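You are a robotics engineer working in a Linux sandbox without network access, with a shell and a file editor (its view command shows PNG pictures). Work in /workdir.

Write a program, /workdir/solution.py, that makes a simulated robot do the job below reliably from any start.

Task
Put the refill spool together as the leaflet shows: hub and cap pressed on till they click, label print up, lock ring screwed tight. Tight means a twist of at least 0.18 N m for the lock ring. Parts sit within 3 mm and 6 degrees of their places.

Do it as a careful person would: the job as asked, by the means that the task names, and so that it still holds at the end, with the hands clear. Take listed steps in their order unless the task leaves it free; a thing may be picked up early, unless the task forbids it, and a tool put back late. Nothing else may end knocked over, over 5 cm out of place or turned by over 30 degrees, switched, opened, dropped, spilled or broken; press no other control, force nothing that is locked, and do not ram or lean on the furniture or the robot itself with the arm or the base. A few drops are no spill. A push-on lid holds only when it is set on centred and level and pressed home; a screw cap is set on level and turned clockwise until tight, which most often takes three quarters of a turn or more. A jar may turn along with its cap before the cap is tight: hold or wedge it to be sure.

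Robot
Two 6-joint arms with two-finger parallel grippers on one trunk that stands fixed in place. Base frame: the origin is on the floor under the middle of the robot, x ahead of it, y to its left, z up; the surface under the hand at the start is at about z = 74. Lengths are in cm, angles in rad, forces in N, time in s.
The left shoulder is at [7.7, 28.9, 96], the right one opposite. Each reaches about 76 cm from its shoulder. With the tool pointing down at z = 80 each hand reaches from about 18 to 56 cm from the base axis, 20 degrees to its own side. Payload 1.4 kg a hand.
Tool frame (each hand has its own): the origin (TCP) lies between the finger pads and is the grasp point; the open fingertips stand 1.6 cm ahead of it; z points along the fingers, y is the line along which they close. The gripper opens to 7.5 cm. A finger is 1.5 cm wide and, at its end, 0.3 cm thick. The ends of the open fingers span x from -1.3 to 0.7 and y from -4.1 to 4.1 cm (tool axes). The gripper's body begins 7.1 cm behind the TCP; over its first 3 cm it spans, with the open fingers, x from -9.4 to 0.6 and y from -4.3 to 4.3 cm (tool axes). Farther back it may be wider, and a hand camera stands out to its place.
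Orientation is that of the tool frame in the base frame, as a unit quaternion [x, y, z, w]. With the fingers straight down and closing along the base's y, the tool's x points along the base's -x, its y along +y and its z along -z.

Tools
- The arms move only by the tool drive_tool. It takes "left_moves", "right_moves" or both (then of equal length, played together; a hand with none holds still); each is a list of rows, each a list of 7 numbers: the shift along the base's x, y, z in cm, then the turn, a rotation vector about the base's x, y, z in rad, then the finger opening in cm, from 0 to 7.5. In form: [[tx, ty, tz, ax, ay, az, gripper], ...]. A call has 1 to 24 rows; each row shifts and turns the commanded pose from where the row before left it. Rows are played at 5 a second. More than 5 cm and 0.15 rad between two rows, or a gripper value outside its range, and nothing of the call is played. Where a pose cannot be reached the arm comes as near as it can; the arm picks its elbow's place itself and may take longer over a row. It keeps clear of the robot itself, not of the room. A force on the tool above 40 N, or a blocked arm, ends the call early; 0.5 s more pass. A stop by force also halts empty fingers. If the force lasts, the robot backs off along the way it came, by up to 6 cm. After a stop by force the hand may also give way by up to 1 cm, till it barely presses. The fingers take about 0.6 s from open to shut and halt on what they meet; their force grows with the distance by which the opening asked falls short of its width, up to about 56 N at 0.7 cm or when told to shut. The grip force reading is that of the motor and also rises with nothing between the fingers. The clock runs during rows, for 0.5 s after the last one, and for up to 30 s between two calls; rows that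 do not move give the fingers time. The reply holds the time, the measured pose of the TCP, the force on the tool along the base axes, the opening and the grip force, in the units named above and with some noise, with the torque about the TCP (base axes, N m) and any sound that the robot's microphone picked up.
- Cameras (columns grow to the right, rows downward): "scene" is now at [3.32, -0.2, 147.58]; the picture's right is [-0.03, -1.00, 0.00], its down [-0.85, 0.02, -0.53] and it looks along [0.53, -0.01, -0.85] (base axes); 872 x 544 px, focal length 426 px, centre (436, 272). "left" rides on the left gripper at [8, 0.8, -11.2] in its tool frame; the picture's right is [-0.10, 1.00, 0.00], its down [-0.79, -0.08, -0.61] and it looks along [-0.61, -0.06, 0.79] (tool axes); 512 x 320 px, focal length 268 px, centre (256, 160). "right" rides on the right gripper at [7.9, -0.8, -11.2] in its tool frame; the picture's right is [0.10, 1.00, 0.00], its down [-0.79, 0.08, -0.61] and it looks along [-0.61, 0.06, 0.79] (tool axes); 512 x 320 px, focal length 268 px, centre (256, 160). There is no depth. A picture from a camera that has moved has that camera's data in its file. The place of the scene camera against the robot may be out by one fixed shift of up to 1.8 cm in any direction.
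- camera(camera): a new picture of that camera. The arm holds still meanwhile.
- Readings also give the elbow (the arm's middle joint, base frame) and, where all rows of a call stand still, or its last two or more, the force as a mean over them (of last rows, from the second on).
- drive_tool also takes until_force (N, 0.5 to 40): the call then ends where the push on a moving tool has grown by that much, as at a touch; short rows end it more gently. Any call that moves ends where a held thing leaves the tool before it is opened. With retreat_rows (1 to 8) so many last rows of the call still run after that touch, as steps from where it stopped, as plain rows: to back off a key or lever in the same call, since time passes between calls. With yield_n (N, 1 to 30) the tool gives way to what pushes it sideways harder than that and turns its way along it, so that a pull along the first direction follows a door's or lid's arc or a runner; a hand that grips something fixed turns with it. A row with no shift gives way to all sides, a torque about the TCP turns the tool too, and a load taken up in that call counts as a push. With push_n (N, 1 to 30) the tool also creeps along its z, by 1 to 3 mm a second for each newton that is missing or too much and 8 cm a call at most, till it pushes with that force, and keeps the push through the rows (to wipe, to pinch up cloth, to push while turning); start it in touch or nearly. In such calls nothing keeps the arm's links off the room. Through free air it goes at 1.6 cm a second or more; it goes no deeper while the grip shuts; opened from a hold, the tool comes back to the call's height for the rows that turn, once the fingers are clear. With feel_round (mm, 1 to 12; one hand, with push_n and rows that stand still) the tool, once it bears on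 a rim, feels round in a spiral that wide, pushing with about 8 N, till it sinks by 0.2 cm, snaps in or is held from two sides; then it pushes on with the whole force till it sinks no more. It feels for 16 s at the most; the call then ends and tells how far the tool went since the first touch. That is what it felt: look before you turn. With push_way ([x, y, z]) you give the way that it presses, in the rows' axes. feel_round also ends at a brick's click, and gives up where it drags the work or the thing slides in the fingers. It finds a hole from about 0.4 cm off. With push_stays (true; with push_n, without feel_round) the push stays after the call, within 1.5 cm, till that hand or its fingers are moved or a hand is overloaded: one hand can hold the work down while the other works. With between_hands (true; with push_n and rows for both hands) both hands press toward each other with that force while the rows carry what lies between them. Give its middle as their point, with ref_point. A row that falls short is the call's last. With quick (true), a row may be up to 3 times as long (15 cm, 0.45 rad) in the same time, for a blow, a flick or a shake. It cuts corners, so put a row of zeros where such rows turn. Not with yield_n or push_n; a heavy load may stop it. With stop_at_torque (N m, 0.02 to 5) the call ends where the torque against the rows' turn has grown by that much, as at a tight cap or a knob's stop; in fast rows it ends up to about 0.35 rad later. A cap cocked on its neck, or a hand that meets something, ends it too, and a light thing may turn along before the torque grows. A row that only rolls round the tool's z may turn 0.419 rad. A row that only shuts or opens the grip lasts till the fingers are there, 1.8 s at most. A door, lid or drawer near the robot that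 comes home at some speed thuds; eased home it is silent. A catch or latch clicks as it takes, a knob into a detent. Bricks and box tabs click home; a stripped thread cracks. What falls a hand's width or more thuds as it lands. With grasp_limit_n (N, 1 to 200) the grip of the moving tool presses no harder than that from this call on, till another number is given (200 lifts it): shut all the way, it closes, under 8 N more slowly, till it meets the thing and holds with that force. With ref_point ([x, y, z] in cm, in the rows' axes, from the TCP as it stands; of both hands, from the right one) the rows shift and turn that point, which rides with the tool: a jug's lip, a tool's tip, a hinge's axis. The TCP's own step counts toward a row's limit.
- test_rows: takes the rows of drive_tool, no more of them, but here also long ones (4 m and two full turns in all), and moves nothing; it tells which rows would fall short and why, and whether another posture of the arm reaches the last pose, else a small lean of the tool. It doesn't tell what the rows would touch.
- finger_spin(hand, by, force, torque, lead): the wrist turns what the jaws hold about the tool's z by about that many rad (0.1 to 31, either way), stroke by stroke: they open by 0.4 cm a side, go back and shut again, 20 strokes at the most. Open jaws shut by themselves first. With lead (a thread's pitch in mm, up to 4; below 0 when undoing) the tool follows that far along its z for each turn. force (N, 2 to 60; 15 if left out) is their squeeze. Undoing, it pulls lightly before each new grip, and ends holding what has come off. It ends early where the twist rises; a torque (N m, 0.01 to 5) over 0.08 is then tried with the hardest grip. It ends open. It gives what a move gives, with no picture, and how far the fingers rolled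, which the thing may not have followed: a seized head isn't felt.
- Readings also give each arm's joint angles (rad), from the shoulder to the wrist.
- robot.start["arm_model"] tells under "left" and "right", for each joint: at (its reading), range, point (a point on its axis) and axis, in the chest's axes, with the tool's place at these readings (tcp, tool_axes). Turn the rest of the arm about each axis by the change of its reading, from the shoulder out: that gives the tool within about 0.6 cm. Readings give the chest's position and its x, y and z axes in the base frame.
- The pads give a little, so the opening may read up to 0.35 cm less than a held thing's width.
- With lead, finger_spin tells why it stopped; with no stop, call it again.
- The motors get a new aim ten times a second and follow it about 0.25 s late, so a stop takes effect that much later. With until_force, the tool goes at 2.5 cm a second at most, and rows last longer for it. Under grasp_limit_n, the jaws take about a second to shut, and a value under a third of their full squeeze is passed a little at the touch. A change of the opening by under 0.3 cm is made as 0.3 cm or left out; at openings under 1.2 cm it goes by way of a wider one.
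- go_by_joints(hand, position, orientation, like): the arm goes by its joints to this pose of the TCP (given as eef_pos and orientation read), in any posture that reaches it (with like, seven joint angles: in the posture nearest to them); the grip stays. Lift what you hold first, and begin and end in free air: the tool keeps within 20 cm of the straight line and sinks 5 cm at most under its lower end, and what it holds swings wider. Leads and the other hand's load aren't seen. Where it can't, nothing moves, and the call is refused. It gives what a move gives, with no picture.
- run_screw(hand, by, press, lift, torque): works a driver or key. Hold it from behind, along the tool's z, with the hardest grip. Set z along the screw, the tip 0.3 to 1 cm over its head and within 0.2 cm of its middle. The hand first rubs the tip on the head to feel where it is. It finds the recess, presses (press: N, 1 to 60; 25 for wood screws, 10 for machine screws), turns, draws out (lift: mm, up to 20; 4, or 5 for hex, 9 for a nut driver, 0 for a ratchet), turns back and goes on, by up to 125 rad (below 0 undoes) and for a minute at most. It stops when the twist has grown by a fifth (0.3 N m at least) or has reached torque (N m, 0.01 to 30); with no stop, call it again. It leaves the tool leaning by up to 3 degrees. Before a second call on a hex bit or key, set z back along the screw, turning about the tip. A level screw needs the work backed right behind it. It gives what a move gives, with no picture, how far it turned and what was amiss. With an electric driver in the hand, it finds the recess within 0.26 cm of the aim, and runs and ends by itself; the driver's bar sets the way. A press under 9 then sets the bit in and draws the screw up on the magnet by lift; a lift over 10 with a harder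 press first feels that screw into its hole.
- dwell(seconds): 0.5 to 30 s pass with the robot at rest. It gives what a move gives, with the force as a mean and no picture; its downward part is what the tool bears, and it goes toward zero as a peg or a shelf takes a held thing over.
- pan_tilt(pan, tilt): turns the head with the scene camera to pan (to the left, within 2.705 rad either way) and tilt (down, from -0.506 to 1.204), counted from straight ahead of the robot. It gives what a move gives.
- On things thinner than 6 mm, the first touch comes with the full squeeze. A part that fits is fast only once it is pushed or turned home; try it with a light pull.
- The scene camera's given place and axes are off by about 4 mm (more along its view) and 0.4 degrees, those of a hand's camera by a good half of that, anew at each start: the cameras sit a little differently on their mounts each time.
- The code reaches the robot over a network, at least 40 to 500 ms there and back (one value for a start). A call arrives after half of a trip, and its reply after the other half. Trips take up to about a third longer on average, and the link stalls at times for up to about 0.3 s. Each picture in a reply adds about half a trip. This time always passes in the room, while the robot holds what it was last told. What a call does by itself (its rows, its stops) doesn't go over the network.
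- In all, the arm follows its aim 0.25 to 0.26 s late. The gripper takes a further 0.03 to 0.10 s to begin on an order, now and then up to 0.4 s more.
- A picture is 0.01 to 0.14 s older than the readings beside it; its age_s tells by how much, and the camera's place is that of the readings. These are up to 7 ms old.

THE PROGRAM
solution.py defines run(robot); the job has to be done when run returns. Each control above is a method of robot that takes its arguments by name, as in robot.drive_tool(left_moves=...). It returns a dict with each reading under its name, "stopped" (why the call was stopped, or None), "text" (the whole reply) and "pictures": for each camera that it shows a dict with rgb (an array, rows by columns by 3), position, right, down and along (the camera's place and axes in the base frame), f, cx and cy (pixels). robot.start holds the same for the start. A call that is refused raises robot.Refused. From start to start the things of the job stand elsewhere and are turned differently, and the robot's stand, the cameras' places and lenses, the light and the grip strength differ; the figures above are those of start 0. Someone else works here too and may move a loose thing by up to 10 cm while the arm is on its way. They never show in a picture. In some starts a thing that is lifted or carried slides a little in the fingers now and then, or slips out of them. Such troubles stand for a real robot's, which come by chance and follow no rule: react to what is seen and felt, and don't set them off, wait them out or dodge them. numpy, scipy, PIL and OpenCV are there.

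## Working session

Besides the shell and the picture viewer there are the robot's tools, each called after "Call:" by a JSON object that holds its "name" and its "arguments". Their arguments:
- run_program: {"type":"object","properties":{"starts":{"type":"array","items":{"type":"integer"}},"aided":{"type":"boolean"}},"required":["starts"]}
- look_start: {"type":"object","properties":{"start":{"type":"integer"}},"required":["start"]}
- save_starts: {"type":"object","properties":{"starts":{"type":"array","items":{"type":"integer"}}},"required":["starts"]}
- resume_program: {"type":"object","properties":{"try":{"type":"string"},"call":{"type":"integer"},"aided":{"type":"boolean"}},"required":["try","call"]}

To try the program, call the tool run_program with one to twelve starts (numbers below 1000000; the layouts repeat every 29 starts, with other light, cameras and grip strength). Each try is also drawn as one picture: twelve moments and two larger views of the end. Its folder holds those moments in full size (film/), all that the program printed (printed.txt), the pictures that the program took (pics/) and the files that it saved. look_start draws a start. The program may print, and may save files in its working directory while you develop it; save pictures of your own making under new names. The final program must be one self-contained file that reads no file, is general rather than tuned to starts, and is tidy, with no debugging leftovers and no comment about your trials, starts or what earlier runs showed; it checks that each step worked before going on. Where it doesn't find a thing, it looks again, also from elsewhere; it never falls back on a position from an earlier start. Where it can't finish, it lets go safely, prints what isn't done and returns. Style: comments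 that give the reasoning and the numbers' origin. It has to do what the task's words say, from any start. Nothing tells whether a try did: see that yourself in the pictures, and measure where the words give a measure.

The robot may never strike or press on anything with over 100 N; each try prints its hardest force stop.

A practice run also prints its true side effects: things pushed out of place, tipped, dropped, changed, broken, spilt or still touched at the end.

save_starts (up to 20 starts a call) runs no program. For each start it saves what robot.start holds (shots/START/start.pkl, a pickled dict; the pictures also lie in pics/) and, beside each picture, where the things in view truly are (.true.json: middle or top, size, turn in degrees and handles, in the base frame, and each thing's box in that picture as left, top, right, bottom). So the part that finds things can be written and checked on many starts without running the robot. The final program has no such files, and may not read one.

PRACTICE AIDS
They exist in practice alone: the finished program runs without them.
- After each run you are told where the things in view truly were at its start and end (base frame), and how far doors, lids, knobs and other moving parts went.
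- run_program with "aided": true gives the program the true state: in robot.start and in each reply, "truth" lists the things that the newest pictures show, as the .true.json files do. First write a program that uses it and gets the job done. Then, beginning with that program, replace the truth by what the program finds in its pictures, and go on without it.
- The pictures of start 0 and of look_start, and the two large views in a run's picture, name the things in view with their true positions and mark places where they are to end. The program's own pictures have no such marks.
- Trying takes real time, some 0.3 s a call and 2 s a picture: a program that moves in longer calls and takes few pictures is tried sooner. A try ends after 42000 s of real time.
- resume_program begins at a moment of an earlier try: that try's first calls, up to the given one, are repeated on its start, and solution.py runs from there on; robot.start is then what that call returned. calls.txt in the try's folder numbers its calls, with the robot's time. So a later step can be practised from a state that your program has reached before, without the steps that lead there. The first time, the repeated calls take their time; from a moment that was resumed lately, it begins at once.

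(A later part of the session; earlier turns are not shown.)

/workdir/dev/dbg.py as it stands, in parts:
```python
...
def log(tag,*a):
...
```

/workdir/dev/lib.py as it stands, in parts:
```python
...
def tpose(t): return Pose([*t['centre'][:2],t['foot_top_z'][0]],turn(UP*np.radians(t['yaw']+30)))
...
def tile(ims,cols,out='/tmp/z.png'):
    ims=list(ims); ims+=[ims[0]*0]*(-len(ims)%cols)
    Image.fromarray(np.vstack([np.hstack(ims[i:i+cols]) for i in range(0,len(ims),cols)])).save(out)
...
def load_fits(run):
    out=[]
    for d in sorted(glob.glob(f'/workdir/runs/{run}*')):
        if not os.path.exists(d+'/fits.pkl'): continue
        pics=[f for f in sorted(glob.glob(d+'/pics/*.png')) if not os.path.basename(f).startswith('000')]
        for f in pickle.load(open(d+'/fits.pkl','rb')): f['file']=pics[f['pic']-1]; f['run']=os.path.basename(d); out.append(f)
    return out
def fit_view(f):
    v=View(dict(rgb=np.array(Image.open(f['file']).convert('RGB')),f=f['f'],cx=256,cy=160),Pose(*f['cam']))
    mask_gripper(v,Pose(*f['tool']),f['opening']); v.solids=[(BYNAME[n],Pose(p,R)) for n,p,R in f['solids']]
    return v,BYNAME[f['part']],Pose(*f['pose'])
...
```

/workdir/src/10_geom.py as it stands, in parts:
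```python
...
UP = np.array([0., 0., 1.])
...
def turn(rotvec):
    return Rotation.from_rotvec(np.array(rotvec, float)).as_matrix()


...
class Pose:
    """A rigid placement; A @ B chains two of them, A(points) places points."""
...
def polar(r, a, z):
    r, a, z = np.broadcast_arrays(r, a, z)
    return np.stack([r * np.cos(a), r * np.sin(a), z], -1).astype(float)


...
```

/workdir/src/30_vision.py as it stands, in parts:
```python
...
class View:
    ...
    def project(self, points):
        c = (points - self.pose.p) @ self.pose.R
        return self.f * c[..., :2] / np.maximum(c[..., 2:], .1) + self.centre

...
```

```bash
cd /workdir && cat > /tmp/c.py <<'E'
exec(open('/workdir/dev/lib.py').read())
np.set_printoptions(precision=2)
ims=[]
for f in load_fits('026_start1'):
    if f['n'] in (536,551,558):
        v,part,pose=fit_view(f); off=np.array([1.1,-.6,-.4]); im=v.rgb.astype(np.uint8).copy()
        a=np.linspace(0,6.28,60)
        P=np.r_[np.array([51.5,-30.9,76.2])+polar(3.7,a,0),np.array([61.1,-34.6,76.2])+polar(1.9,a,0),np.array([61.5,-18.7,76.2])+polar(5,a,0)]
        t=Pose([57.6,-23.6,75.2],turn(UP*np.radians(1)))
        P=np.r_[P,t(np.c_[np.linspace(-11,11,50),np.full(50,-15),np.zeros(50)])]
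        for q in v.project(P+off): cv2.circle(im,tuple(q.round().astype(int)),1,(255,0,255),-1)
        ims.append(im)
tile(ims,3)
E
python3 /tmp/c.py; python3 -c "
import pickle
L=pickle.load(open('/workdir/runs/026_start1/log.pkl','rb'))
print([t for t in L[535][2]['truth']])"
```

```text
[{'name': 'lower flange', 'centre': [31.2, 3.5, 74.6], 'size': [14.0, 14.0, 1.2], 'yaw': -169.0, 'tilt': 0, 'foot_top_z': [74.0, 75.2]}, {'name': 'filament refill', 'centre': [31.1, 3.5, 76.2], 'size': [12.4, 12.4, 3.6], 'yaw': -143.0, 'tilt': 0, 'foot_top_z': [74.4, 78.0]}, {'name': 'upper flange', 'centre': [31.1, 3.5, 78.4], 'size': [14.0, 14.0, 0.4], 'yaw': -113.0, 'tilt': 0, 'foot_top_z': [78.2, 78.6]}, {'name': 'label ring', 'centre': [31.2, 3.5, 78.7], 'size': [8.4, 8.4, 0.2], 'yaw': -45.0, 'tilt': 0, 'foot_top_z': [78.6, 78.8]}, {'name': 'desiccant cartridge', 'centre': [31.2, 3.6, 76.8], 'size': [2.9, 2.9, 4.8], 'yaw': 35.0, 'tilt': 0, 'foot_top_z': [74.4, 79.2]}, {'name': 'refill hub', 'centre': [31.2, 3.5, 77.2], 'size': [5.0, 5.0, 5.6], 'yaw': -92.0, 'tilt': 0, 'foot_top_z': [74.4, 80.0]}, {'name': 'lock ring', 'centre': [31.2, 3.5, 79.5], 'size': [5.5, 5.5, 1.4], 'yaw': 159.0, 'tilt': 0, 'foot_top_z': [78.8, 80.2]}, {'name': 'hub cap', 'centre': [61.1, -34.6, 75.3], 'size': [3.8, 3.8, 1.8], 'yaw': -53.0, 'tilt': 0, 'foot_top_z': [74.4, 76.2]}, {'name': 'flange tray', 'centre': [57.6, -23.6, 75.1], 'size': [27.0, 25.5, 2.2], 'yaw': -89.0, 'tilt': 0, 'foot_top_z': [74.0, 76.2]}, {'name': 'refill tray', 'centre': [56.1, 41.4, 74.6], 'size': [27.0, 25.5, 1.2], 'yaw': -87.0, 'tilt': 0, 'foot_top_z': [74.0, 75.2]}, {'name': 'near end flap', 'centre': [45.0, 83.5, 74.1], 'handles': [[45.0, 79.4, 76.4]], 'moves': 'turns', 'axis': [1.0, 0.0, 0.0], 'pivot': [45.0, 88.2, 71.5], 'now':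 150.0, 'shut_open': [0.0, 170.0]}]
```

View /tmp/z.png

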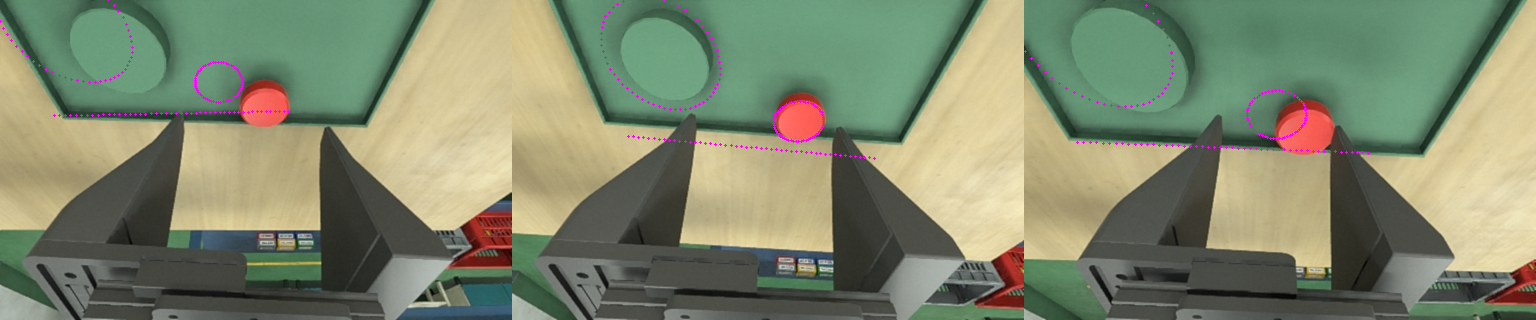

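```bash
cd /workdir && cat > dev/elbow.py <<'E'
exec(open('/workdir/dev/lib.py').read())
np.set_printoptions(precision=2)
rows=[]
for run in sys.argv[1:]:
  for d in sorted(glob.glob(f'runs/{run}*')):
    L=pickle.load(open(d+'/log.pkl','rb')); per={}
    for f in load_fits(os.path.basename(d)+'' ):
        if f['run']!=os.path.basename(d) or f['tag'] not in('spot','load') or f['score']<.7 or f['part'] not in f['truth'] or 'scene' in f['file']: continue
        side='left' if 'left' in f['file'] else 'right'
        r=[r for n,k,r in L[:f['n']] if n=='drive_tool'][-1]
        per.setdefault(side,[]).append((f['n'],f['part'][:4],np.array(r[side+'_joint angles']),f['pose'][0]-tpose(f['truth'][f['part']]).p))
    for side,x in per.items():
        m=np.median([e for *_,e in x],0)
        rows+=[(q[3],d[5:],side[0],n,p,q,e-m) for n,p,q,e in x]
rows.sort(key=lambda r:r[0])
for r in rows[:22]: print(*r[1:])
for a,b in((.5,.7),(.7,1),(1,1.4),(1.4,3)):
    E=np.array([r[-1] for r in rows if a<=r[0]<b]); print(a,b,len(E),E.mean(0),E.std(0))
E
python3 dev/elbow.py 024 025 026; python3 -c "
import pickle
L=pickle.load(open('/workdir/runs/026_start1/log.pkl','rb'))
print(L[4][2]['right_joint angles'],L[8][2]['right_joint angles'])"
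```

```text
026_start1 r 558 cap [-0.08  1.32  0.    0.36  1.33  1.73  1.41] [ 2.24 -2.07  0.44]
026_start1 r 536 cap [-0.02  1.22  0.    0.37  1.34  1.8   1.46] [ 4.57 -3.83  0.43]
025_start4 l 115 refi [-0.27  1.28  0.    0.47  1.39  1.54  0.44] [ 0.48  0.77 -0.19]
025_start3 l 49 lowe [0.44 1.3  0.   0.49 1.33 1.58 1.19] [ 0.15 -0.06  0.05]
026_start1 r 551 cap [-0.05  1.21  0.    0.51  1.37  1.73  1.44] [ 0.36 -0.95 -0.04]
024_start5 r 192 uppe [-0.02  1.22  0.    0.56  1.3   1.55  0.18] [ 1.13 -1.24 -0.12]
026_start1 r 182 uppe [ 0.32  1.21  0.    0.56  1.27  1.59 -1.48] [ 0.91 -0.1   0.25]
025_start5 l 110 refi [-0.15  1.24  0.    0.57  1.31  1.54 -0.63] [ 0.58  0.52 -0.3 ]
025_start4 r 173 uppe [-0.11  1.23  0.    0.57  1.36  1.59  0.64] [-0.08  0.48 -0.08]
024_start5 l 133 refi [-0.14  1.23  0.    0.58  1.32  1.54 -0.62] [0.31 0.49 0.18]
025_start1 l 117 refi [-0.17  1.24  0.    0.58  0.98  1.48 -0.17] [ 0.16 -0.46  0.07]
024_start5 l 121 refi [-0.15  1.24  0.    0.6   1.29  1.54 -0.63] [ 0.6   0.56 -0.2 ]
024_start5 l 42 lowe [ 0.54  1.26  0.    0.61  1.25  1.54 -0.67] [0.   0.   0.01]
025_start0 l 44 lowe [ 0.62  1.26  0.    0.61  1.23  1.54 -0.95] [ 0.1  -0.25  0.16]
025_start5 l 39 lowe [ 0.54  1.25  0.    0.61  1.27  1.54 -0.67] [ 0.02 -0.05  0.1 ]
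025_start3 l 34 lowe [0.44 1.27 0.   0.62 1.25 1.58 1.2 ] [0.19 0.   0.02]
025_start5 l 31 lowe [ 0.54  1.25  0.    0.63  1.22  1.54 -0.67] [ 0.14 -0.11  0.03]
025_start5 l 124 refi [-0.14  1.18  0.    0.63  1.3   1.54 -0.62] [0.45 0.54 0.09]
025_start5 r 163 uppe [-0.02  1.22  0.    0.64  1.25  1.56  0.19] [ 0.04 -0.11 -0.03]
024_start1 l 41 lowe [ 0.39  1.24  0.    0.64  1.31  1.56 -0.93] [ 0.12  0.   -0.08]
026_start1 l 119 refi [-0.16  1.19  0.    0.64  0.94  1.48 -0.17] [ 0.09 -0.51 -0.16]
024_start5 l 30 lowe [ 0.54  1.25  0.    0.64  1.22  1.55 -0.66] [-0.01 -0.13 -0.02]
0.5 0.7 40 [ 0.28 -0.06 -0.06] [0.34 0.63 0.19]
0.7 1 70 [ 0.1   0.01 -0.07] [0.26 0.58 0.24]
1 1.4 118 [-0.07 -0.02  0.1 ] [0.19 0.35 0.39]
1.4 3 183 [0.02 0.06 0.  ] [0.24 0.46 0.24]
[0.668, 1.105, 0.0, 0.609, 1.072, 1.538, -0.084] [0.908, 1.035, 0.0, 0.733, 0.965, 1.635, 0.082]
```

```bash
cd /workdir; wc -l src/*.py; cat src/0*.py src/10_geom.py src/20_parts.py
```

```text
   90 src/10_geom.py
  132 src/20_parts.py
  276 src/30_vision.py
  280 src/40_arm.py
  447 src/50_job.py
  380 src/60_steps.py
 1605 total
import re
from collections import namedtuple
from functools import partial
from itertools import product

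import cv2
import numpy as np
from scipy.spatial.transform import Rotation

UP = np.array([0., 0., 1.])


def unit(v):
    v = np.asarray(v, float)
    return v / np.maximum(np.linalg.norm(v, axis=-1, keepdims=True), 1e-9)


def turn(rotvec):
    return Rotation.from_rotvec(np.array(rotvec, float)).as_matrix()


def rotvec(R):
    return Rotation.from_matrix(R).as_rotvec()


def swing(a, b):
    """The smallest rotation that takes direction a to direction b."""
    a, b = unit(a), unit(b)
    axis = np.cross(a, b)
    return turn(unit(axis) * np.arctan2(np.linalg.norm(axis), a @ b))


def angle(a, b):
    return float(np.arccos(np.clip(unit(a) @ unit(b), -1, 1)))


def wrap(a, period=2 * np.pi):
    return (a + period / 2) % period - period / 2


def heading(a):
    return np.array([np.cos(a), np.sin(a), 0.])


class Pose:
    """A rigid placement; A @ B chains two of them, A(points) places points."""

    def __init__(self, p=(0, 0, 0), R=None):
        self.p = np.array(p, float)
        self.R = np.eye(3) if R is None else np.array(R, float)

    def __matmul__(self, other):
        return Pose(self(other.p), self.R @ other.R)

    def __call__(self, points):
        return np.asarray(points, float) @ self.R.T + self.p

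    @property
    def inv(self):
        return Pose(-self.p @ self.R, self.R.T)

    @property
    def axis(self):
        return self.R[:, 2]

    @property
    def spin(self):
        return float(np.arctan2(self.R[1, 0], self.R[0, 0]))

    def moved(self, shift):
        return Pose(self.p + shift, self.R)

    def raised(self, height):
        return self.moved(self.axis * height)

    def spun(self, a):
        return Pose(self.p, self.R @ turn(UP * a))


def between(a, b, share):
    return Pose(a.p + share * (b.p - a.p), turn(share * rotvec(b.R @ a.R.T)) @ a.R)


def polar(r, a, z):
    r, a, z = np.broadcast_arrays(r, a, z)
    return np.stack([r * np.cos(a), r * np.sin(a), z], -1).astype(float)


def dot(a, b):
    return (a * b).sum(-1)


# ---------------------------------------------------------------------------
# The parts. All are round: each is its half section, (radius, height) in cm,
# measured from close pictures of the hand cameras.
# ---------------------------------------------------------------------------

# A flange has six windows, one every 60 degrees: radius, half angle (rad).
WINDOW = np.array([(4.0, .27), (4.35, .384), (5.4, .384), (5.8, .302)])
SECTOR = np.pi / 3


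def in_window(points):
    r = np.hypot(points[..., 0], points[..., 1])
    a = abs(wrap(np.arctan2(points[..., 1], points[..., 0]), SECTOR))
    return a < np.interp(r, *WINDOW.T, left=-1, right=-1)


class Part:
    """A solid of revolution; its frame is at the middle of its underside."""

    def __init__(self, name, colour, section, creases=(), windows=False):
        self.name, self.colour = name, colour
        self.section = np.array(section, float)     # counter-clockwise
        self.creases = creases    # corners that also show by their shading
        self.windows = windows
        self.radius, self.height = self.section.max(0)
        self.faces = list(zip(self.section, np.roll(self.section, -1, 0)))
        self.normals = np.array([unit([b[1] - a[1], a[0] - b[0]])
                                 for a, b in self.faces])

    def hides(self, points, eye):
        """Which points have this solid between them and the eye."""
        d = eye - points
        first = .06 / np.linalg.norm(d, axis=1)
        hit = np.zeros(len(points), bool)
        for (r0, z0), (r1, z1) in self.faces:
            if z0 == z1:
                t = (z0 - points[:, 2]) / np.where(d[:, 2] == 0, 1e-9, d[:, 2])
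                q = points + t[:, None] * d
                r = np.hypot(q[:, 0], q[:, 1])
                on = (t > first) & (t < 1) & ((r - r0) * (r - r1) <= 0)
                hit |= on & ~in_window(q) if self.windows else on
            elif r0 or r1:
                slope = (r1 - r0) / (z1 - z0)
                r, dr = r0 + slope * (points[:, 2] - z0), slope * d[:, 2]
                a = dot(d[:, :2], d[:, :2]) - dr ** 2 + 1e-9
                b = dot(points[:, :2], d[:, :2]) - r * dr
                disc = b ** 2 - a * (dot(points[:, :2], points[:, :2]) - r ** 2)
                for sign in (-1, 1):
                    t = (sign * np.sqrt(abs(disc)) - b) / a
                    z = points[:, 2] + t * d[:, 2]
                    hit |= ((disc > 0) & (t > first) & (t < 1)
                            & ((z - z0) * (z - z1) <= 0))
        return hit

    def edges(self, eye, windows=True):
        """Points of the edges seen from the eye: place, tangent, outward."""
        found = []
        for k, (r, z) in enumerate(self.section):
            n0, n1 = self.normals[k - 1], self.normals[k]
            if r == 0 or n0[0] * n1[1] - n0[1] * n1[0] < -.01:
                continue
            a = np.linspace(0, 2 * np.pi, int(np.clip(20 * r, 56, 120)), endpoint=False)
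            at, n0, n1 = polar(r, a, z), polar(n0[0], a, n0[1]), polar(n1[0], a, n1[1])
            front0, front1 = dot(eye - at, n0) > 0, dot(eye - at, n1) > 0
            keep = (front0 != front1) | (front0 & (k in self.creases))
            found.append((at[keep], polar(1, a + np.pi / 2, 0)[keep], unit(n0 + n1)[keep]))
        far, bearing = np.hypot(eye[0], eye[1]), np.arctan2(eye[1], eye[0])
        for (r0, z0), (r1, z1) in self.faces:
            if r0 == r1 and z1 - z0 > .5 and far > 1.05 * r0:
                z = np.arange(z0 + .1, z1 - .05, .2)
                for a in bearing + np.array([-1, 1]) * np.arccos(r0 / far):
                    found.append((polar(r0, a, z), np.tile(UP, (len(z), 1)), polar(1, a, 0 * z)))
        if self.windows and windows:
            found += self.window_edges(eye)
        at, along, out = (np.concatenate(x) for x in zip(*found))
        seen = ~self.hides(at + .03 * out, eye)
        return at[seen], along[seen], out[seen]

    @staticmethod
    def window_edges(eye):
        """A wall that faces the eye ends at the plate's underside."""
        corners = np.r_[WINDOW * [1, -1], WINDOW[::-1]]
        found = []
        for a, b in zip(corners, np.roll(corners, -1, 0)):
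            n = int(np.linalg.norm(polar(*a, 0) - polar(*b, 0)) / .35)
            q = a + (np.arange(n)[:, None] + .5) / n * (b - a)
            q = np.concatenate([q + [0, k * SECTOR] for k in range(6)])
            at = polar(*q.T, 0)
            along = unit(polar(*(q + .01 * (b - a)).T, 0) - at)
            out = np.cross(UP, along)
            front = dot(eye - at, out) > 0
            at[:, 2] = np.where(front, 0, PLATE)
            found.append((at, along, unit(out + np.where(front, -1, 1)[:, None] * UP)))
        return found

    def surface(self, eye):
        """Points spread over the faces seen from the eye."""
        a = np.arange(10) * np.pi / 5
        found = []
        for (p0, p1), n in zip(self.faces, self.normals):
            count = int(np.ceil(np.linalg.norm(p1 - p0) / 1.5 - .17))
            for k in range(count):
                r, z = p0 + (p1 - p0) * (k + .5) / count
                if not (self.windows and WINDOW[0, 0] - .3 < r < WINDOW[-1, 0] + .3):
                    at, out = polar(r, a + k, z), polar(n[0], a + k, n[1])
                    found.append((at + .02 * out)[dot(unit(eye - at), out) > .15])
        at = np.concatenate(found)
        return at[~self.hides(at, eye)]


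PLATE = .4                  # thickness of a flange
LOWER = Part("lower flange", "dark", [
    (0, 0), (7, 0), (7, PLATE), (1.92, PLATE), (1.92, 1.02), (1.72, 1.2),
    (1.6, 1.2), (1.6, PLATE), (0, PLATE)], windows=True)
HUB = Part("hub", "grey", [
    (2.0, 0), (2.5, 0), (2.5, 3.42), (2.3, 3.6), (1.99, 3.6), (1.99, 5.46), (1.82, 5.6),
    (1.54, 5.6), (1.54, .85), (2.0, .85)], creases=(7,))
REFILL = Part("refill", "orange", [
    (2.58, 0), (6.0, 0), (6.2, .2), (6.2, 3.38), (6.0, 3.6), (2.89, 3.6), (2.58, 3.6)],
    creases=(5, 6))
UPPER = Part("upper flange", "dark", [
    (2.1, 0), (7, 0), (7, PLATE), (2.1, PLATE)], windows=True)
LABEL = Part("label ring", "white", [(2.09, 0), (4.2, 0), (4.2, .2), (2.09, .2)])
RING = Part("lock ring", "blue", [(2.07, 0), (2.74, 0), (2.74, 1.4), (2.06, 1.4)], creases=(2, 3))
CARTRIDGE = Part("desiccant cartridge", "yellow", [
    (0, 0), (1.3, 0), (1.45, .15), (1.45, 4.68), (1.33, 4.8), (0, 4.8)])
CAP = Part("cap", "red", [
    (0, 0), (1.4, 0), (1.52, .12), (1.52, .6), (1.9, .6), (1.9, 1.65), (1.75, 1.8), (0, 1.8)],
    creases=(5,))
PARTS = (LOWER, HUB, REFILL, UPPER, LABEL, RING, CARTRIDGE, CAP)   # the leaflet's ordercat: 'src/0*.py': No such file or directory
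```

```bash
cd /workdir; cat src/30_vision.py src/40_arm.py
```

```text
# ---------------------------------------------------------------------------
# Seeing. Colour only says where to search, as glare and colour cast shift it;
# a place comes from laying the part's outline on the picture's edges.
# ---------------------------------------------------------------------------

def colour_mask(hsv, colour):
    hue, sat, val = np.moveaxis(hsv, -1, 0)

    def hues(low, high):
        return (hue - low) % 360 < high - low
    rules = {
        "red": lambda: hues(-20, 13) & (sat > .25),
        "orange": lambda: hues(3, 42) & ((sat > .58) | (val > 225) & (sat > .12)),
        "yellow": lambda: hues(40, 68) & ((sat > .55) | (val > 235) & (sat > .3)),
        "blue": lambda: hues(200, 245) & (sat > .35),
        "white": lambda: (sat < .22) & (val > 140),
        "grey": lambda: (sat < .22) | hues(190, 260) & (sat < .35) | (val < 25),
        "dark": lambda: ((sat < .24) | hues(190, 260) & (sat < .4) | (val < 25)) & (val < 150),
        "green": lambda: hues(85, 185) & (sat > .1),
        "wood": lambda: hues(20, 56) & (sat > .14) & (sat < .58) & (val > 50)}
    return rules[colour]().astype(np.float32)


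def sample(image, pixels):
    """Values of the image at pixels[..., 2]; zero outside it."""
    flat = np.clip(pixels, -1e4, 1e4).astype(np.float32).reshape(len(pixels), -1, 2)
    out = [cv2.remap(image, x[..., 0], x[..., 1], cv2.INTER_LINEAR)
           for x in np.split(flat, range(30000, len(flat), 30000))]
    return np.concatenate(out).reshape(pixels.shape[:-1] + image.shape[2:])


def camera_pose(picture):
    u, _, v = np.linalg.svd(np.c_[picture["right"], picture["down"], picture["along"]])
    return Pose(picture["position"], u @ v)


class View:
    """A picture, its camera, and what is known to stand in the way in it."""

    def __init__(self, picture, pose):
        self.pose, self.f = pose, picture["f"]
        self.centre = np.array([picture["cx"], picture["cy"]]) - .5
        self.rgb = picture["rgb"].astype(np.float32)
        self.hsv = cv2.cvtColor(cv2.GaussianBlur(self.rgb, (0, 0), .7), cv2.COLOR_RGB2HSV)
        self.free = np.ones(self.rgb.shape[:2], np.float32)
        self.free[:2] = self.free[-2:] = self.free[:, :2] = self.free[:, -2:] = 0
        self.masks = {}
        self.solids = []            # (part, pose) of things that may hide others
        self.riders = []            # (part, height over the thing that is sought)
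        # The way of the edge at each pixel, as a doubled angle so that light
        # to dark and dark to light count alike. Slopes under 3 levels a pixel
        # are grain.
        smooth = cv2.GaussianBlur(self.rgb, (0, 0), .8)
        gx, gy = (cv2.Sobel(smooth, -1, *d, scale=1 / 8) for d in ((1, 0), (0, 1)))
        xx, xy, yy = dot(gx, gx), dot(gx, gy), dot(gy, gy)
        self.grain = np.dstack([xx - yy, 2 * xy]) / (xx + yy + 9)[..., None]

    def project(self, points):
        c = (points - self.pose.p) @ self.pose.R
        return self.f * c[..., :2] / np.maximum(c[..., 2:], .1) + self.centre

    def mask_out(self, corners):
        """Leave the convex body with these corners out of account."""
        hull = cv2.convexHull(np.clip(self.project(corners), -3e3, 3e3).astype(np.int32))
        cv2.fillConvexPoly(self.free, hull, 0)
        cv2.polylines(self.free, [hull], True, 0, 3)

    def in_sight(self, points, part, place):
        seen = np.ones(len(points), bool)
        for other, pose in self.solids + [(p, place.raised(h)) for p, h in self.riders]:
            if other is not part:
                seen &= ~other.hides(pose.inv(points), pose.inv(self.pose.p))
        return seen

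    def normals(self, at, along):
        t = unit(self.project(at + .01 * along) - self.project(at))
        return np.c_[t[:, 1], -t[:, 0]]

    def outline(self, part, pose, windows=True):
        """Visible edge points (base frame) and their normals in the picture."""
        at, along, out = part.edges(pose.inv(self.pose.p), windows)
        seen = self.in_sight(pose(at + .08 * out), part, pose)
        return pose(at[seen]), self.normals(pose(at[seen]), along[seen] @ pose.R.T)

    def agreement(self, grain, points, normals):
        """Mean match of the picture's edges, for each row of points."""
        pixels = self.project(points)
        way = np.c_[normals[:, 0] ** 2 - normals[:, 1] ** 2, 2 * normals[:, 0] * normals[:, 1]]
        free = sample(self.free, pixels)
        return ((dot(sample(grain, pixels), way) * free).sum(1)
                / np.maximum(free.sum(1), .3 * len(normals) + 1))

    def share(self, mask, points):
        """The share of each row of points that has the mask's colour."""
        pixels = self.project(points)
        free = sample(self.free, pixels)
        return (sample(mask, pixels) * free).sum(1) / np.maximum(free.sum(1), 3)

    def find_edges(self, pixels, normals, reach):
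        """The best edge within reach (px) along each normal, and its weight."""
        s = np.arange(-reach - 1, reach + 1.01, .5)
        line = pixels[:, None] + s[:, None] * normals[:, None]
        across = np.c_[-normals[:, 1], normals[:, 0]][:, None]
        colours = sum(sample(self.rgb, line + k * across) for k in (-1, 0, 1)) / 3
        step = np.linalg.norm(colours[:, 3:] - colours[:, :-3], axis=-1)
        s = (s[3:] + s[:-3])[1:-1] / 2
        before, peak, after = step[:, :-2], step[:, 1:-1], step[:, 2:]
        merit = peak * (peak >= before) * (peak >= after) * np.exp(-.5 * (s / reach) ** 2)
        best = np.arange(len(pixels)), merit.argmax(1)
        bend = np.minimum(before - 2 * peak + after, -1e-6)[best]
        shift = s[best[1]] + np.clip(.25 * (before - after)[best] / bend, -.25, .25)
        weight = np.minimum(peak[best] / 25, 1) * (merit[best] > 3)
        return pixels + shift[:, None] * normals, weight * (sample(self.free, line).min(1) > .99)

    def fit(self, outline, guess, spread, reaches, start):
        """The pose that lays outline(pose) on the edges.

        spread is how far the guess may be off: three shifts (cm) and three
        turns (rad) about the base's axes."""
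        prior, pose = np.diag(1 / np.square(spread)), start
        for reach in reaches:
            at, normals = outline(pose)
            if len(at) < 8:
                break
            edge, weight = self.find_edges(self.project(at), normals, reach)
            own = pose.inv(at)
            for _ in range(4):
                at = pose(own)
                c = (at - self.pose.p) @ self.pose.R
                miss = dot(edge - self.project(at), normals)
                slope = np.c_[normals, -dot(normals, c[:, :2]) / c[:, 2]] * self.f / c[:, 2:]
                slope = slope @ self.pose.R.T
                J = np.c_[slope, np.cross(at - pose.p, slope)]
                # An edge is good to about 0.7 px; far misses are other edges.
                w = weight / (1 + (miss / max(.7, reach / 4)) ** 2) ** 2 / .7 ** 2
                info = J.T @ (J * w[:, None]) + prior
                back = np.r_[guess.p - pose.p, rotvec(guess.R @ pose.R.T)]
                d = np.linalg.solve(info, J.T @ (w * miss) + prior @ back)
                pose = Pose(pose.p + d[:3], turn(d[3:]) @ pose.R)
        return pose

    def refine(self, part, guess, spread, reaches=(6, 4, 2.5, 2, 2)):
        """The best fit near a guess. Rims lie close together in a picture and
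        a fit may lock on the wrong one, so it is begun from several places."""
        ray, best = unit(guess.p - self.pose.p), Sighting(guess, 0.)
        for deep, high in ((0, 0), (-1, 0), (1, 0), (0, -.5), (0, .5), (-1.5, .5), (1.5, -.5)):
            start = guess.moved((ray * deep + UP * high) * spread[2])
            pose = self.fit(lambda p: self.outline(part, p), guess, spread, reaches, start)
            best = better(best, Sighting(pose, self.score(part, pose)))
            if best.score > .9:
                break
        return best

    def score(self, part, pose):
        """From 0 to 1: how well edges and colour bear out the part there."""
        at, normals = self.outline(part, pose)
        face = pose(part.surface(pose.inv(self.pose.p)))
        face = face[self.in_sight(face, part, pose)]
        if len(at) < 8 or len(face) < 2:
            return 0.
        colour = self.share(self.coloured(part.colour), face[None])[0]
        return float(self.agreement(self.grain, at[None], normals)[0] * min(1, .35 + 1.3 * colour))

    def coloured(self, colour):
        if colour not in self.masks:
            self.masks[colour] = colour_mask(self.hsv, colour)
        return self.masks[colour]

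    def search(self, part, around, reach, spread, accept=lambda pose: True):
        """The best sighting of the part within reach (x, y) of a pose."""
        step = .35
        grid = np.stack(np.meshgrid(*(np.arange(-r, r + .01, step) for r in np.ones(2) * reach),
                                    0), -1).reshape(-1, 3)
        mask = self.coloured(part.colour)
        blur = .6 * step * self.f / np.linalg.norm(around.p - self.pose.p)
        grain = cv2.GaussianBlur(self.grain, (0, 0), max(blur, .8))
        merit = np.zeros(len(grid))
        # The outline changes little within a tile of 6 cm.
        tiles, tile_of = np.unique(np.round(grid / 6), axis=0, return_inverse=True)
        for k in range(len(tiles)):
            rows = np.flatnonzero(tile_of.ravel() == k)
            middle = grid[rows].mean(0)
            pose, shifts = around.moved(middle), (grid[rows] - middle)[:, None]
            face = pose(part.surface(pose.inv(self.pose.p)))
            face = face[self.in_sight(face, part, pose)]
            colour = self.share(mask, face + shifts) if len(face) else np.zeros(len(rows))
            likely = colour > .2
            if likely.any():
                at, normals = self.outline(part, pose, windows=False)
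                if len(at) >= 8:
                    edges = self.agreement(grain, at + shifts[likely], normals)
                    merit[rows[likely]] = edges * np.minimum(1, colour[likely] / .7)
        best = Sighting(around, 0.)
        for _ in range(4):
            k = merit.argmax()
            if merit[k] <= 0 or best.score > .8:
                break
            merit[np.linalg.norm(grid - grid[k], axis=1) < .9] = 0
            pose = around.moved(grid[k])
            if part.windows:
                pose = max((pose.spun(a) for a in np.arange(0, SECTOR, .07)),
                           key=lambda p: self.window_match(part, p, grain))
            if accept(pose):
                best = better(best, self.refine(part, pose, spread, reaches=(9, 6, 4, 2.5, 2, 2)))
            else:
                merit[np.linalg.norm(grid - grid[k], axis=1) < part.radius] = 0
        return best

    def likeliest(self, part, poses, shifts):
        """Of these poses, each with each shift, the one nearest to the edges."""
        grain, options = cv2.GaussianBlur(self.grain, (0, 0), 2), [(-1, poses[0])]
        for pose in poses:
            at, normals = self.outline(part, pose)
            if len(at) >= 8:
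                match = self.agreement(grain, at + shifts[:, None], normals)
                options.append((match.max(), pose.moved(shifts[match.argmax()])))
        return max(options, key=lambda option: option[0])[1]

    def window_match(self, part, pose, grain):
        """Windows are told by their colour and by their edges."""
        at, normals = self.outline(part, pose)
        mask = self.coloured(part.colour)
        a = np.arange(6) * SECTOR
        spokes, holes = self.share(mask, pose(polar(4.9, np.array([a + SECTOR / 2, a]), PLATE)))
        return self.agreement(grain, at[None], normals)[0] + .1 * (spokes - holes)


Sighting = namedtuple("Sighting", "pose score")


def better(old, new, by=0.):
    return new if new.score > old.score + by else old


# The fingers in the tool frame, from their outline in the hand cameras: height
# along z, thickness behind the pad, and the pad's rear edge along x.
FINGER_FRONT = .67
FINGER_Z = np.array([1.4, .8, 0., -1.5, -3., -4.5, -5.5])
FINGER_THICK = np.array([.19, .32, .44, .72, 1.35, 1.96, 2.35])
FINGER_REAR = np.array([-.5, -1.12, -1.76, -2.74, -3.72, -4.7, -5.4])
NIB = np.array([0, 0, 1.6])         # the middle between the fingers' ends


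def finger_edges(opening, z):
    """For each finger: its outer front edge and its pad's rear edge."""
    thick, rear = (np.interp(-z, -FINGER_Z, v) for v in (FINGER_THICK, FINGER_REAR))
    return [(np.c_[FINGER_FRONT + 0 * z, s * (opening / 2 + thick), z],
             np.c_[rear, s * opening / 2 + 0 * z, z]) for s in (-1, 1)]


def mask_gripper(view, tool, opening):
    for low, high in ((1.45, -1.5), (-1.5, -5.5), (-5.5, -7.5)):
        for front, rear in finger_edges(opening, np.array([low, high])):
            pad = np.c_[front[:, 0], rear[:, 1:]]
            view.mask_out(tool(np.r_[front, rear, pad]))
    view.mask_out(tool([(x, y, z) for x in (.7, -9) for y in (-6.2, 6.2) for z in (-5.8, -9)]))


def finger_outline(view, tool, opening):
    z = np.arange(1.2, -5, -.15)
    at, ahead = (tool(np.concatenate(sum(finger_edges(opening, z + d), ()))) for d in (0, .02))
    return at, view.normals(at, unit(ahead - at))


def find_fingers(view, tool, opening):
    """How far the fingers seem from their place (tool axes), and the match."""
    def match(pose, shifts, grain):
        at, normals = finger_outline(view, pose, opening)
        return view.agreement(grain, at + shifts[:, None], normals)
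    grid = np.array(list(product(np.arange(-1.05, 1.06, .15), repeat=3)))
    rough = tool.moved(grid[match(tool, grid, cv2.GaussianBlur(view.grain, (0, 0), 1.5)).argmax()])
    pose = view.fit(lambda p: finger_outline(view, p, opening), tool, [.4] * 3 + [.004] * 3,
                    (5, 3, 2, 2), rough)
    return tool.inv(pose.p), match(pose, np.zeros((1, 3)), view.grain)[0]


# ---------------------------------------------------------------------------
# The arms.
# ---------------------------------------------------------------------------

class Setback(Exception):
    """A step went otherwise than planned; it may be tried again."""


class Ear:
    """Keeps track of the snap fits by their sounds."""

    def __init__(self):
        self.unsnapped = False      # the hub or the cap has yet to click home

    def note(self, reply):
        for sound in re.findall("snap|pop", reply.get("heard") or ""):
            self.unsnapped = sound == "pop"


class Chain:
    """An arm's kinematics, from the robot's arm model."""

    def __init__(self, model, chest):
        self.used = [k for k, a in enumerate(model["axis"]) if np.linalg.norm(a) > .5]
        self.at, self.limits, points, axes = (
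            np.array(model[key], float)[self.used] for key in ("at", "range", "point", "axis"))
        self.points, self.axes = chest(points), unit(axes) @ chest.R.T
        u, _, v = np.linalg.svd(np.transpose(model["tool_axes"]))
        self.tool = chest @ Pose(model["tcp"], u @ v)

    def forward(self, q):
        """The tool's pose and the Jacobian."""
        R, t, points, axes = np.eye(3), np.zeros(3), [], []
        for axis, point, change in zip(self.axes, self.points, q - self.at):
            points.append(R @ point + t)
            axes.append(R @ axis)
            r = cv2.Rodrigues(axis * change)[0]
            t, R = t + R @ (point - r @ point), R @ r
        tool = Pose(t, R) @ self.tool
        return tool, np.c_[np.cross(axes, tool.p - points), axes].T

    def inverse(self, pose, q):
        """Joint angles for the pose, clear of their limits, or None."""
        weight = np.array([1, 1, 1, 20, 20, 20.])
        for _ in range(25):
            tool, J = self.forward(q)
            miss = np.r_[pose.p - tool.p, cv2.Rodrigues(pose.R @ tool.R.T)[0].ravel()] * weight
            if abs(miss).max() < .02:
                return q
            J = J * weight[:, None]
            d = np.linalg.solve(J.T @ J + .3 * np.eye(6), J.T @ miss)
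            q = np.clip(q + d * min(1, .6 / abs(d).max()), *(self.limits + [.08, -.08]).T)
        return None


def tool_axes(yaw, tilt=0.):
    """Fingers down, leaning by tilt toward yaw; they close level, across it."""
    return turn(UP * yaw) @ turn([0, -tilt, 0]) @ np.diag([-1., 1, -1])


# Friction keeps each joint so far (rad) behind its command, either way.
PLAY = np.array([3, 16, 7, 6, 4, 5]) / 1000


class Arm:
    def __init__(self, robot, side, ear):
        self.robot, self.side, self.ear = robot, side, ear
        start = robot.start
        chest = Pose(start["chest position"], np.transpose(start["chest axes"]))
        self.chain = Chain(start["arm_model"][side], chest)
        # The joints' zeros are off by a degree or two each, which turns the
        # hand from its reading; flanges seen lying level tell by how much.
        self.zeros, self.zeros_cov = np.zeros(6), np.eye(6) * .03 ** 2
        self.shift = np.zeros(3)    # from its readings to the scene camera's frame
        self.mounts, self.offsets = [], []      # the camera's place on the hand
        self.note(start)
        self.grip = 7.5             # the opening last asked for
        self.lag = np.zeros(6)      # where each joint stands within its play
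        self.view(start["pictures"][side])

    def note(self, reply):
        def value(name):
            return np.array(reply[f"{self.side}_{name}"], float)
        self.read = Pose(value("eef_pos"), Rotation.from_quat(value("orientation")).as_matrix())
        self.q = value("joint angles")[self.chain.used]
        self.opening, self.force = float(value("opening")), value("wrist_force")
        self.reply = reply

    def skew(self, q):
        return turn(self.chain.forward(q)[1][3:] @ self.zeros)

    @property
    def tool(self):
        return Pose(self.read.p + self.shift, self.skew(self.q) @ self.read.R)

    @property
    def base(self):
        return self.chain.points[0] + self.shift

    def bearing(self, point):
        return np.arctan2(*(point - self.base)[1::-1])

    def joints_for(self, pose, margin=1.5):
        """Joint angles for a pose that is margin (cm) short of the reach."""
        bearing = self.bearing(pose.p)
        roll = wrap(np.arctan2(pose.R[1, 1], pose.R[0, 1]) - np.pi / 2 - bearing)
        if np.linalg.norm((pose.p - self.base)[:2]) > 72 or abs(roll) > 2.2:
            return None
        mirror = np.sign(self.base[1])      # the two arms count their turns oppositely
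        q = np.array([-mirror * bearing, .7, 1.3, 1., 1.57, mirror * roll])
        pose = Pose(pose.p - self.shift, self.skew(q).T @ pose.R)
        q = self.chain.inverse(pose.moved(heading(bearing) * margin), q)
        return None if q is None else self.chain.inverse(pose, q)

    def in_reach(self, pose):
        """The pose, drawn in toward the shoulder as far as needed."""
        for back in range(12):
            nearer = pose.moved(-back * heading(self.bearing(pose.p)))
            if self.joints_for(nearer, .5) is not None:
                return nearer
        return pose

    def drive(self, rows, **options):
        rows = [[*map(float, row), float(self.grip)] for row in rows]
        for k in range(0, len(rows), 24):
            self.note(self.robot.drive_tool(**{self.side + "_moves": rows[k:k + 24]}, **options))
            self.ear.note(self.reply)
            if self.reply["stopped"]:
                break
        return self.reply["stopped"]

    def move(self, *poses, step=4.):
        """Go through the poses in straight lines."""
        at, rows, before = self.tool, [], self.q
        skew = self.skew(self.q)
        for pose in poses:
            row = np.r_[pose.p - at.p, skew.T @ rotvec(pose.R @ at.R.T)]
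            n = int(max(np.linalg.norm(row[:3]) / step, np.linalg.norm(row[3:]) / .13)) + 1
            rows += [row / n] * n
            at = pose
        # A joint that turns back first has to cross its play; asking for that
        # at once keeps the tool on its line.
        J = self.chain.forward(self.q)[1]
        asked = np.linalg.lstsq(J, np.sum(rows, 0), rcond=1e-3)[0]
        extra = (PLAY * np.sign(asked) - self.lag) * np.clip(abs(asked) / .012 - .5, 0, .8)
        stopped = self.drive([J @ extra] * int(abs(extra).max() > .001) + rows)
        went = self.q - before
        self.lag = np.where(abs(went) > .02, PLAY * np.sign(went),
                            np.clip(self.lag + extra + asked - went, -PLAY, PLAY))
        if stopped:
            raise Setback(f"the {self.side} arm was stopped: {stopped}")

    def miss(self, pose):
        tool = self.tool
        return np.linalg.norm(pose.p - tool.p), np.linalg.norm(rotvec(pose.R @ tool.R.T))

    def settle(self, pose):
        """The soft joints stop short, so the rest is asked for again. Sticking
        joints overshoot a small step, hence only a share of that."""
        for _ in range(5):
            far, turned = self.miss(pose)
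            if far < .3 and turned < .025:
                break
            self.move(between(self.tool, pose, .7 if far < .6 else 1))

    def rise(self, height, step=2.):
        """Straight up until the TCP is at least so high."""
        goal = self.in_reach(Pose(np.r_[self.tool.p[:2], height], self.tool.R))
        for _ in range(4):
            if self.tool.p[2] < height - .4:
                self.move(goal, step=step)

    def nudge(self, goal, drop, point):
        """A small step down that steers a point of the tool frame toward the
        vertical it has at the goal. The elbow moves in jumps of 3 mm at the
        hand, so it rests, and the wrist makes up for it by a slight lean."""
        tool = self.tool
        J = self.chain.forward(self.q)[1][:, [0, 1, 3, 4, 5]]
        effect = np.r_[J[:3] + np.cross(J[3:].T, tool.R @ point).T, 4 * J[3:]]
        wanted = np.r_[.7 * (goal(point) - tool(point))[:2], -drop, 2 * rotvec(goal.R @ tool.R.T)]
        step = J @ np.linalg.lstsq(effect, wanted, rcond=None)[0]
        self.move(Pose(tool.p + step[:3], turn(step[3:]) @ tool.R), step=1.)

    def line_up(self, goal, within=.1, point=NIB):
        """Down through free air till the point is on its place at the goal."""
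        if np.linalg.norm((goal(point) - self.tool(point))[:2]) > .45:
            self.settle(Pose(np.r_[goal.p[:2], max(self.tool.p[2], goal.p[2])], goal.R))
        for _ in range(10):
            gap = goal(point) - self.tool(point)
            if np.linalg.norm(gap[:2]) < within and gap[2] > -.2 or self.force[2] > 6:
                break
            self.nudge(goal, np.clip(-gap[2], 0, .4), point)

    def descend(self, goal, step=.5, push=4., point=NIB):
        """Straight down to the goal or to a touch; tells how far is left."""
        free = min(self.force[2], 1)
        for _ in range(20):
            left = (self.tool(point) - goal(point))[2]
            if left < .15 or self.force[2] - free > push:
                break
            self.nudge(goal, left / np.ceil(left / step), point)
        return left

    def push(self, force, rows=np.zeros((8, 6)), **options):
        """Press straight down, however the hand leans, through the rows."""
        return self.drive(rows, push_n=force, push_way=[0, 0, -1], **options)

    def roll(self, by, rate):
        """Rows that turn the hand clockwise about its own axis."""
        count = int(np.ceil(by / rate))
        return [np.r_[0, 0, 0, self.read.axis * by / count]] * count

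    def ease(self, to=2.5):
        """Take back a command that lies deep under what the tool rests on."""
        for _ in range(8):
            if self.force[2] < to:
                break
            # The arm gives by about 1 cm for 5 N.
            rise = min(self.force[2] / 7, 4)
            self.drive([np.r_[UP * rise / 3, 0, 0, 0]] * 3)

    def travel(self, pose, height, step=4.):
        """Up to the height, across, and down to the pose."""
        goal = self.joints_for(pose, 0)
        if goal is None:
            raise Setback("the place is out of reach")
        self.rise(height)
        a = self.tool.p
        b = self.in_reach(Pose(np.r_[pose.p[:2], max(pose.p[2], height)], pose.R)).p
        # Halfway the hand is turned as the joints would turn it, so that the
        # wrist does not take the short way round through its stop.
        middle = self.skew(self.q) @ self.chain.forward((self.q + goal) / 2)[0].R
        self.move(Pose((a + b) / 2, middle), Pose(b, pose.R), step=step)
        self.move(pose, step=min(step, 2.5))

    def set_grip(self, opening, **options):
        self.grip = float(np.clip(opening, 0, 7.5))
        self.drive(np.zeros((2, 6)), **options)

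    def view(self, picture=None):
        """A picture of the hand camera, placed where the camera truly is."""
        picture = picture or self.robot.camera(camera=self.side)["pictures"][self.side]
        given = camera_pose(picture)
        empty = self.opening > 7.3 and len(self.mounts) < 9
        if empty:
            mount = self.read.inv @ given
            self.mounts.append(np.r_[mount.p, rotvec(mount.R)])
        mount = np.median(self.mounts, 0)
        mount = Pose(mount[:3], turn(mount[3:]))
        self.read = given @ mount.inv       # the arm creeps on after its reading
        tool = self.tool
        view = View(picture, tool @ mount)
        # The camera sits some millimetres off its given place; the fingers
        # show by how much.
        if empty:
            offset, match = find_fingers(view, tool, self.opening)
            self.offsets += [offset] * int(match > .6)
        if self.offsets:
            view.pose = view.pose.moved(-tool.R @ np.median(self.offsets, 0))
        mask_gripper(view, tool, self.opening)
        return view

    def learn(self, rows, misses, noise):
        """A Kalman step for the joints' zeros: rows @ change = misses."""
        P = self.zeros_cov
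        gain = P @ rows.T @ np.linalg.inv(rows @ P @ rows.T + noise ** 2 * np.eye(len(rows)))
        self.zeros, self.zeros_cov = self.zeros + gain @ misses, P - gain @ rows @ P

    def learn_level(self, axis):
        """This axis, as the camera has it, is truly upright."""
        self.learn(self.chain.forward(self.q)[1][3:5], np.cross(axis, UP)[:2], .005)

    def learn_heading(self, q0, lever0, q1, lever1, gap):
        """A thing at rest seemed to shift by gap between two sightings; the
        levers run from the TCP to it."""
        rows = [np.cross(self.chain.forward(q)[1][3:].T, lever).T
                for q, lever in ((q0, lever0), (q1, lever1))]
        self.learn((rows[1] - rows[0])[:2], -gap[:2], .1)
```

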